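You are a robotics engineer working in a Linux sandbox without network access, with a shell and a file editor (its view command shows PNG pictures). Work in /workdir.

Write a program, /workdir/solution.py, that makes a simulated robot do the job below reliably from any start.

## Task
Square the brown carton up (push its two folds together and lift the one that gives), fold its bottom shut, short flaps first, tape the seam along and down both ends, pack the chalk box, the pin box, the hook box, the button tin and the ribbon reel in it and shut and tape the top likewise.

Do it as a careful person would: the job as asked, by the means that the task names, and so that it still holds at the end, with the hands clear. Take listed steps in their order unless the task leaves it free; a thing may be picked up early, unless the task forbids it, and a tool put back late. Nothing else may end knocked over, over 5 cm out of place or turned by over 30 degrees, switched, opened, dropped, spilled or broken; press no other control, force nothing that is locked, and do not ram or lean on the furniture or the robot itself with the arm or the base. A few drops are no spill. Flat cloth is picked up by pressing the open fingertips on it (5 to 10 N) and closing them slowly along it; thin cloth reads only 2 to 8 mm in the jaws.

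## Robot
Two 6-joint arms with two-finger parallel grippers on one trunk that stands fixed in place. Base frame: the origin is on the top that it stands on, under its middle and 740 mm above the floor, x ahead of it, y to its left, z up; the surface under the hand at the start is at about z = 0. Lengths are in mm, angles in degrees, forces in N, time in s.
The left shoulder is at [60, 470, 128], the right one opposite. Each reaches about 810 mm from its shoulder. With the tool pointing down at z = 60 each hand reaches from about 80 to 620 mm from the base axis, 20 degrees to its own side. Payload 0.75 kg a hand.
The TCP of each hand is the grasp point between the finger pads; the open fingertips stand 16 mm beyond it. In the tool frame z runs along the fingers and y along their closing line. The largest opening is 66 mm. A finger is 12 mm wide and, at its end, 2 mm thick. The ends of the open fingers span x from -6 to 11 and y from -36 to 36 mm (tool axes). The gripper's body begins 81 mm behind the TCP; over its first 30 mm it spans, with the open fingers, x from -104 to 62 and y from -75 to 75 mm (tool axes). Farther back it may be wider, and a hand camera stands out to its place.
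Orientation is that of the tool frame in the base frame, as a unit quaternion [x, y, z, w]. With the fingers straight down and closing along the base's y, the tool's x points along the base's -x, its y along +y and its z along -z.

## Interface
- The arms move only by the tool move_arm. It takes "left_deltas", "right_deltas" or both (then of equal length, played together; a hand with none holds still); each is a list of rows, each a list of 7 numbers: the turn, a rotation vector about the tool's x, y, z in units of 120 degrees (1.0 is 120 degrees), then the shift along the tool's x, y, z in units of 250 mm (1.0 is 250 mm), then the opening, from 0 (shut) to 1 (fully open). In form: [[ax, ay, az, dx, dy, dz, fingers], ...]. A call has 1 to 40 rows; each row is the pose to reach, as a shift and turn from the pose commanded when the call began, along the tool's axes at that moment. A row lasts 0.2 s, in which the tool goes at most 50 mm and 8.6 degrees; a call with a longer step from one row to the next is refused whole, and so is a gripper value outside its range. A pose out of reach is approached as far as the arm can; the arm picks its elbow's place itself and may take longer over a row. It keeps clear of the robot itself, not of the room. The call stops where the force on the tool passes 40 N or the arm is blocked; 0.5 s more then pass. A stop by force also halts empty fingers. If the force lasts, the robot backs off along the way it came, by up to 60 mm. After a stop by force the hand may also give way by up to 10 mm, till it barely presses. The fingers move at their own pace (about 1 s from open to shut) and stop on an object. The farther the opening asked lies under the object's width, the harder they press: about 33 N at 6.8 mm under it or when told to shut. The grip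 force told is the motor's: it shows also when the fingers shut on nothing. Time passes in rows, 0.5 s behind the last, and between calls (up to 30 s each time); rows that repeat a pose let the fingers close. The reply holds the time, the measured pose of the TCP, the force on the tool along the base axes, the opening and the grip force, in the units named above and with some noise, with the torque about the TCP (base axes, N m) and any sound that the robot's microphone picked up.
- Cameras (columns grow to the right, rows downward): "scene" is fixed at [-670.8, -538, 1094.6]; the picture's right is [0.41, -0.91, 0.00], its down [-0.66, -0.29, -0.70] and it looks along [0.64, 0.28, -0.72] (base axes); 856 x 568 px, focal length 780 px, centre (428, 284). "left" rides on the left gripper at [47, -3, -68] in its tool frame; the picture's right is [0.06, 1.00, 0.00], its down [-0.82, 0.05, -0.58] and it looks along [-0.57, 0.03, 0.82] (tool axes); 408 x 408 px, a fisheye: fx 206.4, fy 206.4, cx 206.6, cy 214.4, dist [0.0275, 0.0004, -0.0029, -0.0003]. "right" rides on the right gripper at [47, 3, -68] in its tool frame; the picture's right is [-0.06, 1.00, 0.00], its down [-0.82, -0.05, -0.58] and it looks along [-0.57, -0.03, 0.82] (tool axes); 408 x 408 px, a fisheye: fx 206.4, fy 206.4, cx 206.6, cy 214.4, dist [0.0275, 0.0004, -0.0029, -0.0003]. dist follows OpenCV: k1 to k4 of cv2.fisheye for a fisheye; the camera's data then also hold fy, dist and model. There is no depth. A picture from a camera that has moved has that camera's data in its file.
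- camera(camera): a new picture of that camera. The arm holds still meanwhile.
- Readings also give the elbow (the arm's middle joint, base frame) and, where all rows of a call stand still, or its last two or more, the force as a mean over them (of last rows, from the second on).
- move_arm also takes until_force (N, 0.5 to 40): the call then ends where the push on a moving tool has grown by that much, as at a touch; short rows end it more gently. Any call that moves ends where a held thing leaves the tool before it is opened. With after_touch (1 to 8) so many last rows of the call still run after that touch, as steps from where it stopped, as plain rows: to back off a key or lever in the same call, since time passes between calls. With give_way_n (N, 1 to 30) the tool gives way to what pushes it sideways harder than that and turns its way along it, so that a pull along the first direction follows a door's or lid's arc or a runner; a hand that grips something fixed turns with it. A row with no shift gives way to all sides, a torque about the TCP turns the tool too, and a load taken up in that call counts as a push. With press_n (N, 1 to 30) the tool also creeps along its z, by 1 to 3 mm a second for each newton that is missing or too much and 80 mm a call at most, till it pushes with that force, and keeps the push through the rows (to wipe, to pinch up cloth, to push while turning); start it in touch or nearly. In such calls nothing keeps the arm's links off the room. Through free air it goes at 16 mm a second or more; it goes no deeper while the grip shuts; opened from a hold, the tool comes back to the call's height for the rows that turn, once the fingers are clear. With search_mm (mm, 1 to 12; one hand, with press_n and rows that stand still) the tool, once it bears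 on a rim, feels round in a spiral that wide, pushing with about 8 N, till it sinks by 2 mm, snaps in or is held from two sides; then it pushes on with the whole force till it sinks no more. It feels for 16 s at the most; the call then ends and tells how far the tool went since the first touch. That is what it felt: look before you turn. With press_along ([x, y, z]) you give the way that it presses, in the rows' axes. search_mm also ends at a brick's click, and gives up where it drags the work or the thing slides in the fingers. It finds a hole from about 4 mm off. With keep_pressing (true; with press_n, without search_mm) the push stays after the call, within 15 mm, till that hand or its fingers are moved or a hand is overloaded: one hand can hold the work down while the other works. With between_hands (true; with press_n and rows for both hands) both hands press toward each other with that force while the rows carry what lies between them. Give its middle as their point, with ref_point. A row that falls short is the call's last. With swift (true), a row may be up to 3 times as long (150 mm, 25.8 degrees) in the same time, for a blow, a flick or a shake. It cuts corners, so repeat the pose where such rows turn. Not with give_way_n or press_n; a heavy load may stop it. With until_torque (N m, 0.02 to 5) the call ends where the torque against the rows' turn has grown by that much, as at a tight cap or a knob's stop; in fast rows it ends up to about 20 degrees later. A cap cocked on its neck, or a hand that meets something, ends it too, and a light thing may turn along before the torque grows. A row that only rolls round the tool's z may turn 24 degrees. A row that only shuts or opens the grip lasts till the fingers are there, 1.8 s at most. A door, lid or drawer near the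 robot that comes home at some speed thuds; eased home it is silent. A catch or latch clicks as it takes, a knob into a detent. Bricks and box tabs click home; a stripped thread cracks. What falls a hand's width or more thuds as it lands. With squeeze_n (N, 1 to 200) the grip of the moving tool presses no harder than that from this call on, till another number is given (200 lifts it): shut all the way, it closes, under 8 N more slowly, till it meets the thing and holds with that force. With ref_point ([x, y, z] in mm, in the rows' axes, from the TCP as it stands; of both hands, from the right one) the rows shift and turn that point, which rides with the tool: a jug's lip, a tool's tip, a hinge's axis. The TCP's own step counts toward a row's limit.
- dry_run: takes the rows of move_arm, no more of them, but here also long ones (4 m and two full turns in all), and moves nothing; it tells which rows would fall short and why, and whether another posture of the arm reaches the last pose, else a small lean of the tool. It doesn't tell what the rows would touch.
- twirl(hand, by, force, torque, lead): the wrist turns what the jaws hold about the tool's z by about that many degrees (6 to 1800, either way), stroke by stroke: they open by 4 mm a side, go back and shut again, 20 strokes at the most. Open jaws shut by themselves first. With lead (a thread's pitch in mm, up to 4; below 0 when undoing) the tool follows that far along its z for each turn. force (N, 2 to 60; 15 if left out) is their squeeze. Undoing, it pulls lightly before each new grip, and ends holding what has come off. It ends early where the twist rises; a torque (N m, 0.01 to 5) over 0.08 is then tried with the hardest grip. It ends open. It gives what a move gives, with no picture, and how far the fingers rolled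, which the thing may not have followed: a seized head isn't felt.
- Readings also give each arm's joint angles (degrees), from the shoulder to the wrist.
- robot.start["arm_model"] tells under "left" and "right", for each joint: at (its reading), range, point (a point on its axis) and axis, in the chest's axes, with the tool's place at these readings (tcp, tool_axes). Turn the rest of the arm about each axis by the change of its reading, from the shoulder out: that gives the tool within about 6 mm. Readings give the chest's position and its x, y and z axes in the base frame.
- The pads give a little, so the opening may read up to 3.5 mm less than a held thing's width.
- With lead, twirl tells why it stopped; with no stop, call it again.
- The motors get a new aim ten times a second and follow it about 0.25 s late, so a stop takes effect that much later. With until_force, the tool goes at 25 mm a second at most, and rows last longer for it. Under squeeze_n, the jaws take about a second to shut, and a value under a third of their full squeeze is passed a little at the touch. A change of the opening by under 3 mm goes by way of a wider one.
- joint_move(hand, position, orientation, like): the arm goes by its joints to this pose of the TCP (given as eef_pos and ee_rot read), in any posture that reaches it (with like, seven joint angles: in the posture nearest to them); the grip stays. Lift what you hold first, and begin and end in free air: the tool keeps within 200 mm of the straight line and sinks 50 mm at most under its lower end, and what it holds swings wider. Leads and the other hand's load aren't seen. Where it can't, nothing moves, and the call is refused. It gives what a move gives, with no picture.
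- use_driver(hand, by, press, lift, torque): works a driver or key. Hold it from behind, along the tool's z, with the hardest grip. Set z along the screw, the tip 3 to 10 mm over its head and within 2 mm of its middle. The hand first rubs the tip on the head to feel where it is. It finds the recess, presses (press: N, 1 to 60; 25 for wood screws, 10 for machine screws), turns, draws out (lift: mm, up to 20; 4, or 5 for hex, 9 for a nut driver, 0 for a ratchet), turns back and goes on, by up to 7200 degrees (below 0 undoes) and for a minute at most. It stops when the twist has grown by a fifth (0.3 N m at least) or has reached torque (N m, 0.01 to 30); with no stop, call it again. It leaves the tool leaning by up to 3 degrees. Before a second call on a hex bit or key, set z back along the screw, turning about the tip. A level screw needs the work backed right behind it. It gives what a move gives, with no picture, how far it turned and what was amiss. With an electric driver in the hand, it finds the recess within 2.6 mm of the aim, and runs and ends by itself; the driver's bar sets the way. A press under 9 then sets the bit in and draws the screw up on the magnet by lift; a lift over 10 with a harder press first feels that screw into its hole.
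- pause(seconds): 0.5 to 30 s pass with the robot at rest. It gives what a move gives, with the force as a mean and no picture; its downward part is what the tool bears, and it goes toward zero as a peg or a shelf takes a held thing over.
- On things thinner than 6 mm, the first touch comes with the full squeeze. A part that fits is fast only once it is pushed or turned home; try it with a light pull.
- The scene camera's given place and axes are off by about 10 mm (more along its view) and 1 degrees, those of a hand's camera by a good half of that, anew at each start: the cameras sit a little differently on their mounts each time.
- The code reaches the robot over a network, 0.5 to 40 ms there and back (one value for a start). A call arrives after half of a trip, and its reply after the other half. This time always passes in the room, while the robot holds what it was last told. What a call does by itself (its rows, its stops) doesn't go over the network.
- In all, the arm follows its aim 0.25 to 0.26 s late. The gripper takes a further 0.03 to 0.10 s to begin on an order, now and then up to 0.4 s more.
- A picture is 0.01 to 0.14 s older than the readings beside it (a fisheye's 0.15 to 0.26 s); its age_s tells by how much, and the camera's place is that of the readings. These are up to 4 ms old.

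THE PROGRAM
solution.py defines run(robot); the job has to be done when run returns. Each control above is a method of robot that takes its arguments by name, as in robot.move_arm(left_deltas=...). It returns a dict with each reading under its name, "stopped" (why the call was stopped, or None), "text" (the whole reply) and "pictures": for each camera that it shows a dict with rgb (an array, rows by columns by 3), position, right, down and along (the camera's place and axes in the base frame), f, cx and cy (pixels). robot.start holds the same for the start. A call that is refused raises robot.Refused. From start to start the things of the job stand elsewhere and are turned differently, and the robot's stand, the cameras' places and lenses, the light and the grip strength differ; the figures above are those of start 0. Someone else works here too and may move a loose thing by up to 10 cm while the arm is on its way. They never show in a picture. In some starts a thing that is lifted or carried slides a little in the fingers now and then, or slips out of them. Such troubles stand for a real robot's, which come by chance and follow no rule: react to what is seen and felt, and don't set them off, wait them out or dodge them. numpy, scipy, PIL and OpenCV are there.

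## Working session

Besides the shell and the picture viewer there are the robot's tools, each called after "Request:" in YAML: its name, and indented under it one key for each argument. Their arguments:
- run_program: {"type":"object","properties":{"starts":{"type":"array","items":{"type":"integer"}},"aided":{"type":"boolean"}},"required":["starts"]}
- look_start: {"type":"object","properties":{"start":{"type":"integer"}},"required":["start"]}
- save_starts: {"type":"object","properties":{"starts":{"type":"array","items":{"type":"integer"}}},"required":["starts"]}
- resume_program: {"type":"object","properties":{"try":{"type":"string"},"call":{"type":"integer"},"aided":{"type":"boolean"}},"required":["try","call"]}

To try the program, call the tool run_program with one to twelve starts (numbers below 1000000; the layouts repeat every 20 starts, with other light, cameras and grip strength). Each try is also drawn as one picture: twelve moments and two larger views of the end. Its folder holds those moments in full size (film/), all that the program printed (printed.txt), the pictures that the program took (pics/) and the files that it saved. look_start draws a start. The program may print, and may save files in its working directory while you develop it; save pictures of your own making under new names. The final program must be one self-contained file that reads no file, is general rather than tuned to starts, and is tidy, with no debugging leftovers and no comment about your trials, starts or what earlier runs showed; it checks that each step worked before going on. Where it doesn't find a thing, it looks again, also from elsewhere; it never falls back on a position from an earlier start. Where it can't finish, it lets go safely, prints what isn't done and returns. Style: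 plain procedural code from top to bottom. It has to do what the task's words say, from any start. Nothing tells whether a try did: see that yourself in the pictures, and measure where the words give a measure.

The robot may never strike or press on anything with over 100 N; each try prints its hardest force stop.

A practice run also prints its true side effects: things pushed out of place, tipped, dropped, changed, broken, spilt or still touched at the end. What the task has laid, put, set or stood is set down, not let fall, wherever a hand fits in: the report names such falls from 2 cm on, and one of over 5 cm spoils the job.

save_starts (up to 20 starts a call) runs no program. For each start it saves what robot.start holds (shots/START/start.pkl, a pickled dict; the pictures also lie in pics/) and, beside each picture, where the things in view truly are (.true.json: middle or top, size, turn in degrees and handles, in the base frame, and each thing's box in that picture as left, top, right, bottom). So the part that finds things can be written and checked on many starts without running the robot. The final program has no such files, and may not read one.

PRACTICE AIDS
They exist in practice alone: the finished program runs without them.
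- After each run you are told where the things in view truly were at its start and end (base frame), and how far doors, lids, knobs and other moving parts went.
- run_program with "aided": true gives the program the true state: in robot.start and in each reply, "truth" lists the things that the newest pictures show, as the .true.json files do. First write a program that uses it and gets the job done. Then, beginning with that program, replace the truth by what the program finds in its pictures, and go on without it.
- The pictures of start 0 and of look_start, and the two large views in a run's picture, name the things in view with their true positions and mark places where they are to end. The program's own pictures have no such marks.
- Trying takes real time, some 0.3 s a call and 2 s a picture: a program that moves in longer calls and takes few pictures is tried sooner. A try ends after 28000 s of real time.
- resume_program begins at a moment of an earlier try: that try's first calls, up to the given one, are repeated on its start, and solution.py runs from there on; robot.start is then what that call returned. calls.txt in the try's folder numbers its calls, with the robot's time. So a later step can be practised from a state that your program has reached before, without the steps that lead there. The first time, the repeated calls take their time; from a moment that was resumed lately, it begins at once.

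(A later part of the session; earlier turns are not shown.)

View /tmp/s.png

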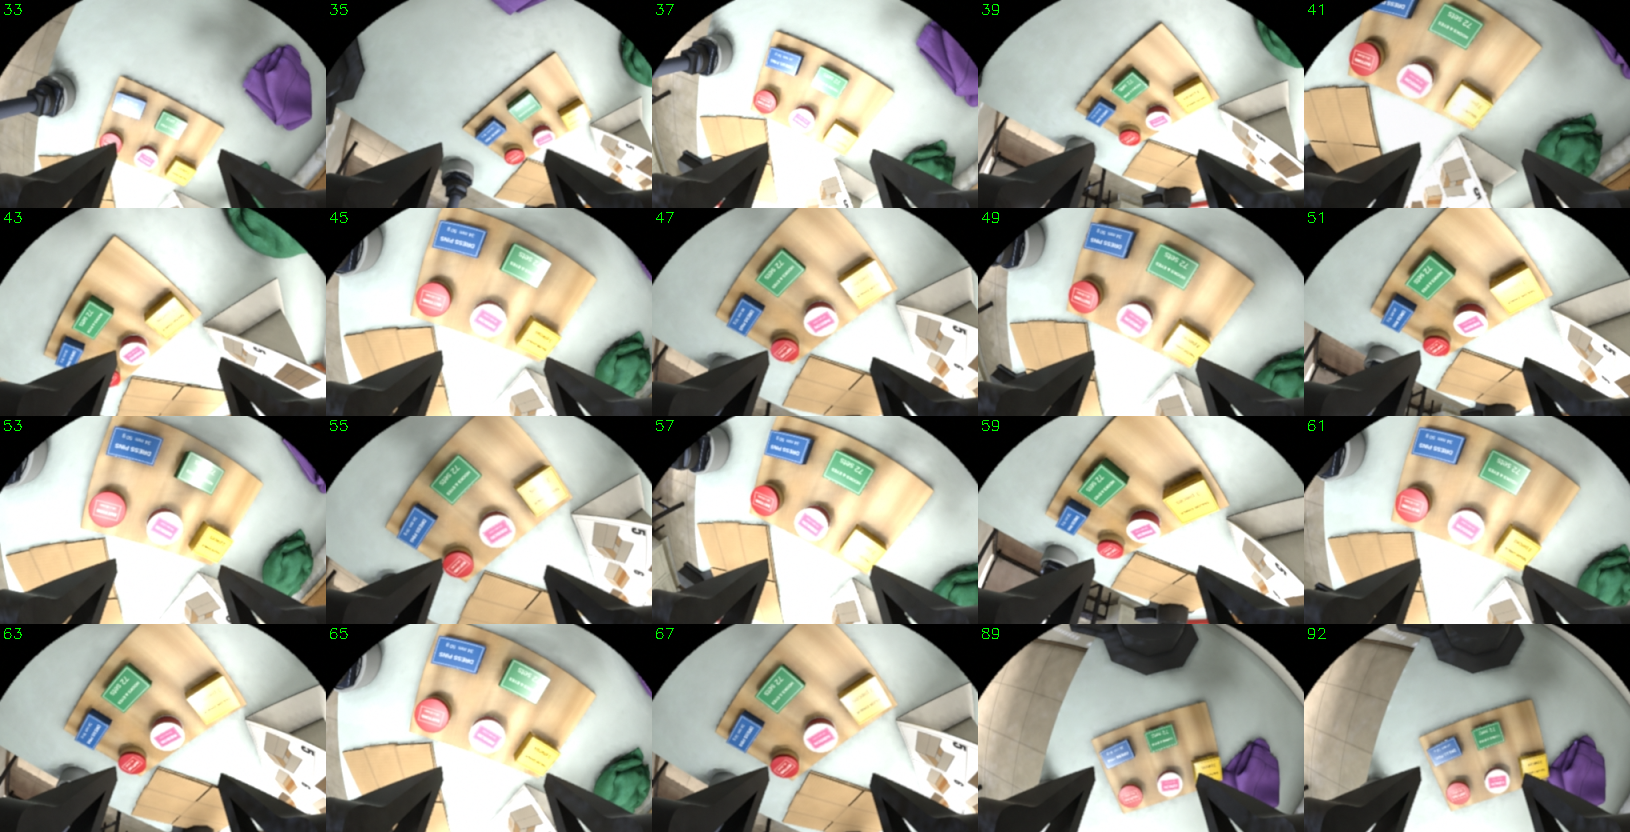

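```bash
cd /workdir && wc -l src/*.py dev/w.py && cat src/p1.py
```

```text
  296 src/p1.py
  437 src/p2.py
  604 src/p3.py
  149 dev/w.py
 1486 total
"""Squares the brown carton up, tapes its bottom, packs the five trimmings and tapes its top.

Lengths are in mm, angles in degrees, forces in N. A Pose is a point and a rotation matrix in the base frame.
For the carton, a runs along the seam (away from the robot) and b across it (to the left).
"""
from collections import namedtuple
from itertools import combinations
from types import SimpleNamespace

import cv2
import numpy as np
from scipy.spatial.transform import Rotation

X, Y, Z = np.eye(3)
LEFT, RIGHT = 'left', 'right'
Pose = namedtuple('Pose', 'p R')
rig = SimpleNamespace()  # the robot, its last reading, its errors, and what each hand was last told


class Trouble(Exception):
    """A step did not work."""


# ---------------------------------------------------------------- geometry

def sin(angle):
    return np.sin(np.radians(angle))


def cos(angle):
    return np.cos(np.radians(angle))


def tan(angle):
    return np.tan(np.radians(angle))


def unit(vector):
    return np.asarray(vector, float) / np.linalg.norm(vector)


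def level(vector):
    return np.array([vector[0], vector[1], 0.])


def heading(vector):
    return np.degrees(np.arctan2(vector[1], vector[0]))


def wrapped(angle, period=360):
    return (angle + period / 2) % period - period / 2


def turn_by(vector):
    return cv2.Rodrigues(np.radians(vector))[0]


def turn(axis, angle):
    return turn_by(unit(axis) * angle)


def turn_vector(R):
    return np.degrees(Rotation.from_matrix(R).as_rotvec())


def placed(x, y, yaw):
    return Pose(np.array([x, y, 0.]), turn(Z, yaw))


def yaw_of(pose):
    return heading(pose.R[:, 0])


def alike(pose, other):
    """A pose turned by half turns so that it lies as the other does."""
    return placed(*pose.p[:2], yaw_of(other) + wrapped(yaw_of(pose) - yaw_of(other), 180))


def local(pose, x=0., y=0., z=0.):
    return pose.p + pose.R @ [x, y, z]


def shifted(pose, shift):
    return Pose(pose.p + shift, pose.R)


def between(start, end, share):
    return Pose(start.p + (end.p - start.p) * share, start.R @ turn_by(turn_vector(start.R.T @ end.R) * share))


def apart(one, other):
    """Distance and angle between two poses."""
    return np.linalg.norm(one.p - other.p), np.linalg.norm(turn_vector(one.R.T @ other.R))


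def pointing(fingers, camera_side):
    """Tool orientation with the fingers along one direction and the camera towards another."""
    z = unit(fingers)
    x = unit(camera_side - z * (camera_side @ z))
    return np.column_stack([x, np.cross(z, x), z])


def slanted(toward, angle, camera_side):
    """Fingers down, but slanted by an angle towards a level direction."""
    return pointing(unit(toward) * sin(angle) - Z * cos(angle), camera_side)


def tips_at(point, R):
    return Pose(point - R[:, 2] * 16, R)


DOWN = pointing(-Z, -X)

# ---------------------------------------------------------------- the arms

SHOULDER = {LEFT: np.array([60., 470., 128.]), RIGHT: np.array([60., -470., 128.])}
MIRROR = {LEFT: -1, RIGHT: 1}
UPPER_ARM, FOREARM, HAND_LENGTH = np.array([60., 0., 300.]), 300., 199.7
JOINT_MIN = np.array([-175., -104., 2., -175., -105., -175.])
JOINT_MAX = np.array([175., 70., 178., 175., 126., 175.])
FULL_OPENING = 66.
PAST_SHOULDER = Pose(np.array([335., -470., 390.]), slanted(X, 12, -X))  # clear of the leaflet, and the held gun of the arm


def joints_for(hand, pose):
    """The six joint angles for a tool pose; those of a stretched arm if it is too far."""
    wrist = pose.p - pose.R[:, 2] * HAND_LENGTH - SHOULDER[hand]
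    upper = np.linalg.norm(UPPER_ARM)
    span = min(np.linalg.norm(wrist), upper + FOREARM - 0.01)
    azimuth, polar = heading(wrist), np.degrees(np.arccos(unit(wrist)[2]))
    at_shoulder = np.degrees(np.arccos((upper ** 2 + span ** 2 - FOREARM ** 2) / (2 * upper * span)))
    at_wrist = np.degrees(np.arccos((FOREARM ** 2 + span ** 2 - upper ** 2) / (2 * FOREARM * span)))
    lift = polar - at_shoulder - np.degrees(np.arctan2(UPPER_ARM[0], UPPER_ARM[2]))
    M = (turn(Z, azimuth) @ turn(Y, polar + at_wrist)).T @ pose.R
    side = MIRROR[hand]
    return np.array([side * azimuth, lift, polar + at_wrist - lift, side * heading(M[:, 2]),
                     np.degrees(np.arccos(np.clip(M[2, 2], -1, 1))), side * heading([-M[2, 0], M[2, 1]])])


def pose_for(hand, q):
    side = MIRROR[hand]
    upper = turn(Z, side * q[0]) @ turn(Y, q[1])
    fore = upper @ turn(Y, q[2])
    R = fore @ turn(Z, side * q[3]) @ turn(Y, q[4]) @ turn(Z, side * q[5])
    return Pose(SHOULDER[hand] + upper @ UPPER_ARM + fore[:, 2] * FOREARM + R[:, 2] * HAND_LENGTH, R)


def joint_room(hand, pose):
    """Degrees left to the nearest joint limit, to a stretched arm, or till the elbow swings out behind the table's side."""
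    q = joints_for(hand, pose)
    overhang = 300 * sin(-q[1]) * sin(q[0]) if hand == LEFT else 0.
    return min((q - JOINT_MIN).min(), (JOINT_MAX - q).min(), q[2] - 25, (80 - overhang) / 3)


def bent(hand, pose, offsets):
    """Where the tool gets to from a pose if the joints turn on by these angles."""
    q = joints_for(hand, pose)
    old, new = pose_for(hand, q), pose_for(hand, q + offsets)
    return Pose(pose.p + new.p - old.p, new.R)


def pose_of(hand):
    """Where the tool truly is: its reading, corrected for the joints' errors."""
    read = Pose(np.array(rig.reading[hand + '_eef_pos'], float), Rotation.from_quat(rig.reading[hand + '_ee_rot']).as_matrix())
    return bent(hand, read, rig.error[hand][:6])


def force_on(hand):
    return np.array(rig.reading[hand + '_contact_force'], float)


def width_of(hand):
    return rig.reading[hand + '_width']


def camera_pose(shot):
    axes = np.column_stack([shot['right'], shot['down'], shot['along']])
    return Pose(np.array(shot['position'], float), Rotation.from_matrix(axes).as_matrix())


def connect(robot):
    rig.robot, rig.reading = robot, robot.start
    rig.error = {hand: np.zeros(12) for hand in SHOULDER}  # of the six joints, then of the camera's turn and place
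    rig.aim = {hand: pose_of(hand) for hand in SHOULDER}
    rig.opening = {hand: FULL_OPENING for hand in SHOULDER}
    rig.mount = {}
    for hand, tool in rig.aim.items():
        camera = camera_pose(robot.start['pictures'][hand])
        rig.mount[hand] = Pose(tool.R.T @ (camera.p - tool.p), tool.R.T @ camera.R)


def rows_for(hand, path):
    (p0, R0), *told = [bent(hand, pose, -rig.error[hand][:6]) for pose in [rig.aim[hand]] + path]
    opening = min(1., rig.opening[hand] / FULL_OPENING)
    return [[*map(float, turn_vector(R0.T @ R) / 120), *map(float, R0.T @ (p - p0) / 250), float(opening)] for p, R in told]


def play(paths, hold=0, may_stop=False, **options):
    """Sends one pose a row to each hand. Tells whether it ran to its end; an unforeseen stop is Trouble."""
    count = max(len(path) for path in paths.values()) + hold
    for first in range(0, count, 40):
        rows = {}
        for hand, path in paths.items():
            part = (path + path[-1:] * count)[first:min(first + 40, count)]
            rows[hand + '_deltas'] = rows_for(hand, part)
            rig.aim[hand] = part[-1]
        rig.reading = rig.robot.move_arm(**rows, **options)
        stopped = rig.reading['stopped']
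        for hand in paths:
            if stopped or hand + ' hand out of reach' in rig.reading['text']:
                rig.aim[hand] = pose_of(hand)
        if stopped and (may_stop or 'until_force' in options):
            return False
        if stopped:
            raise Trouble('the arm was stopped: ' + stopped)
    return True


def in_steps(ways, mm, deg):
    """Divides the hands' ways, each a list of poses, into common steps of at most mm and deg."""
    paths = {hand: [] for hand in ways}
    for leg in range(min(len(way) for way in ways.values()) - 1):
        lengths = np.array([apart(way[leg], way[leg + 1]) for way in ways.values()])
        count = max(1, int(np.ceil((lengths / [mm, deg]).max())))
        for hand, way in ways.items():
            paths[hand] += [between(way[leg], way[leg + 1], (row + 1) / count) for row in range(count)]
    return paths


def move(left=None, right=None, mm=30., deg=7., **options):
    """Straight lines through a pose or a list of poses for each hand."""
    ways = {hand: [rig.aim[hand]] + (goal if isinstance(goal, list) else [goal])
            for hand, goal in ((LEFT, left), (RIGHT, right)) if goal is not None}
    return play(in_steps(ways, mm, deg), **options)


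def joint_path(hand, start, goal):
    first, last = joints_for(hand, start), joints_for(hand, goal)
    if last[2] < 13:
        raise Trouble('a place is out of reach')
    fine = [start] + [pose_for(hand, q) for q in np.linspace(first, last, 21)[1:]]
    count = int(np.ceil(20 * (np.array([apart(*pair) for pair in zip(fine, fine[1:])]) / [40, 7.5]).max())) + 1
    return [pose_for(hand, q) for q in np.linspace(first, last, count + 1)[1:]]


def swing(left=None, right=None, **options):
    """Goes by the joints, so that the wrist never meets its limit. The right hand passes its shoulder high up."""
    paths = {}
    if left is not None:
        paths[LEFT] = joint_path(LEFT, rig.aim[LEFT], left)
    if right is not None:
        stops = [rig.aim[RIGHT], right]
        if (stops[0].p[1] - PAST_SHOULDER.p[1]) * (right.p[1] - PAST_SHOULDER.p[1]) < -2500:
            stops.insert(1, PAST_SHOULDER)
        paths[RIGHT] = [pose for leg in zip(stops, stops[1:]) for pose in joint_path(RIGHT, *leg)]
    return play(paths, **options)


def nudge(hand, shift, **options):
    return move(**{hand: shifted(rig.aim[hand], shift)}, **options)


def settle(*hands):
    """Takes up what the soft joints lag behind their aim."""
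    goals = {hand: rig.aim[hand] for hand in hands}
    rig.aim.update({hand: pose_of(hand) for hand in hands})
    move(**goals, hold=1)


def follow(left=None, right=None, mm=12., deg=7., most=22.):
    """Like move, but step by step, aiming beyond each pose by as much as a load holds the soft arm back."""
    ways = {hand: [rig.aim[hand]] + way for hand, way in ((LEFT, left), (RIGHT, right)) if way}
    lead = {hand: np.zeros(3) for hand in ways}
    for poses in zip(*in_steps(ways, mm, deg).values()):
        move(**{hand: shifted(pose, lead[hand]) for hand, pose in zip(ways, poses)}, mm=10)
        for hand, pose in zip(ways, poses):
            lead[hand] += 0.6 * (pose.p - pose_of(hand).p)
            lead[hand] *= most / max(most, np.linalg.norm(lead[hand]))


def touch(hand, direction, distance):
    """Feels along a direction; tells whether it met something."""
    goal = shifted(rig.aim[hand], unit(direction) * distance)
    met = not move(**{hand: goal}, mm=5, until_force=4)
    rig.aim[hand] = Pose(rig.aim[hand].p, goal.R)
    return met


def set_jaws(hand, opening, **options):
    rig.opening[hand] = opening
    play({hand: [rig.aim[hand]]}, hold=5, **options)


def wait(seconds):
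    rig.reading = rig.robot.pause(seconds=seconds)
```

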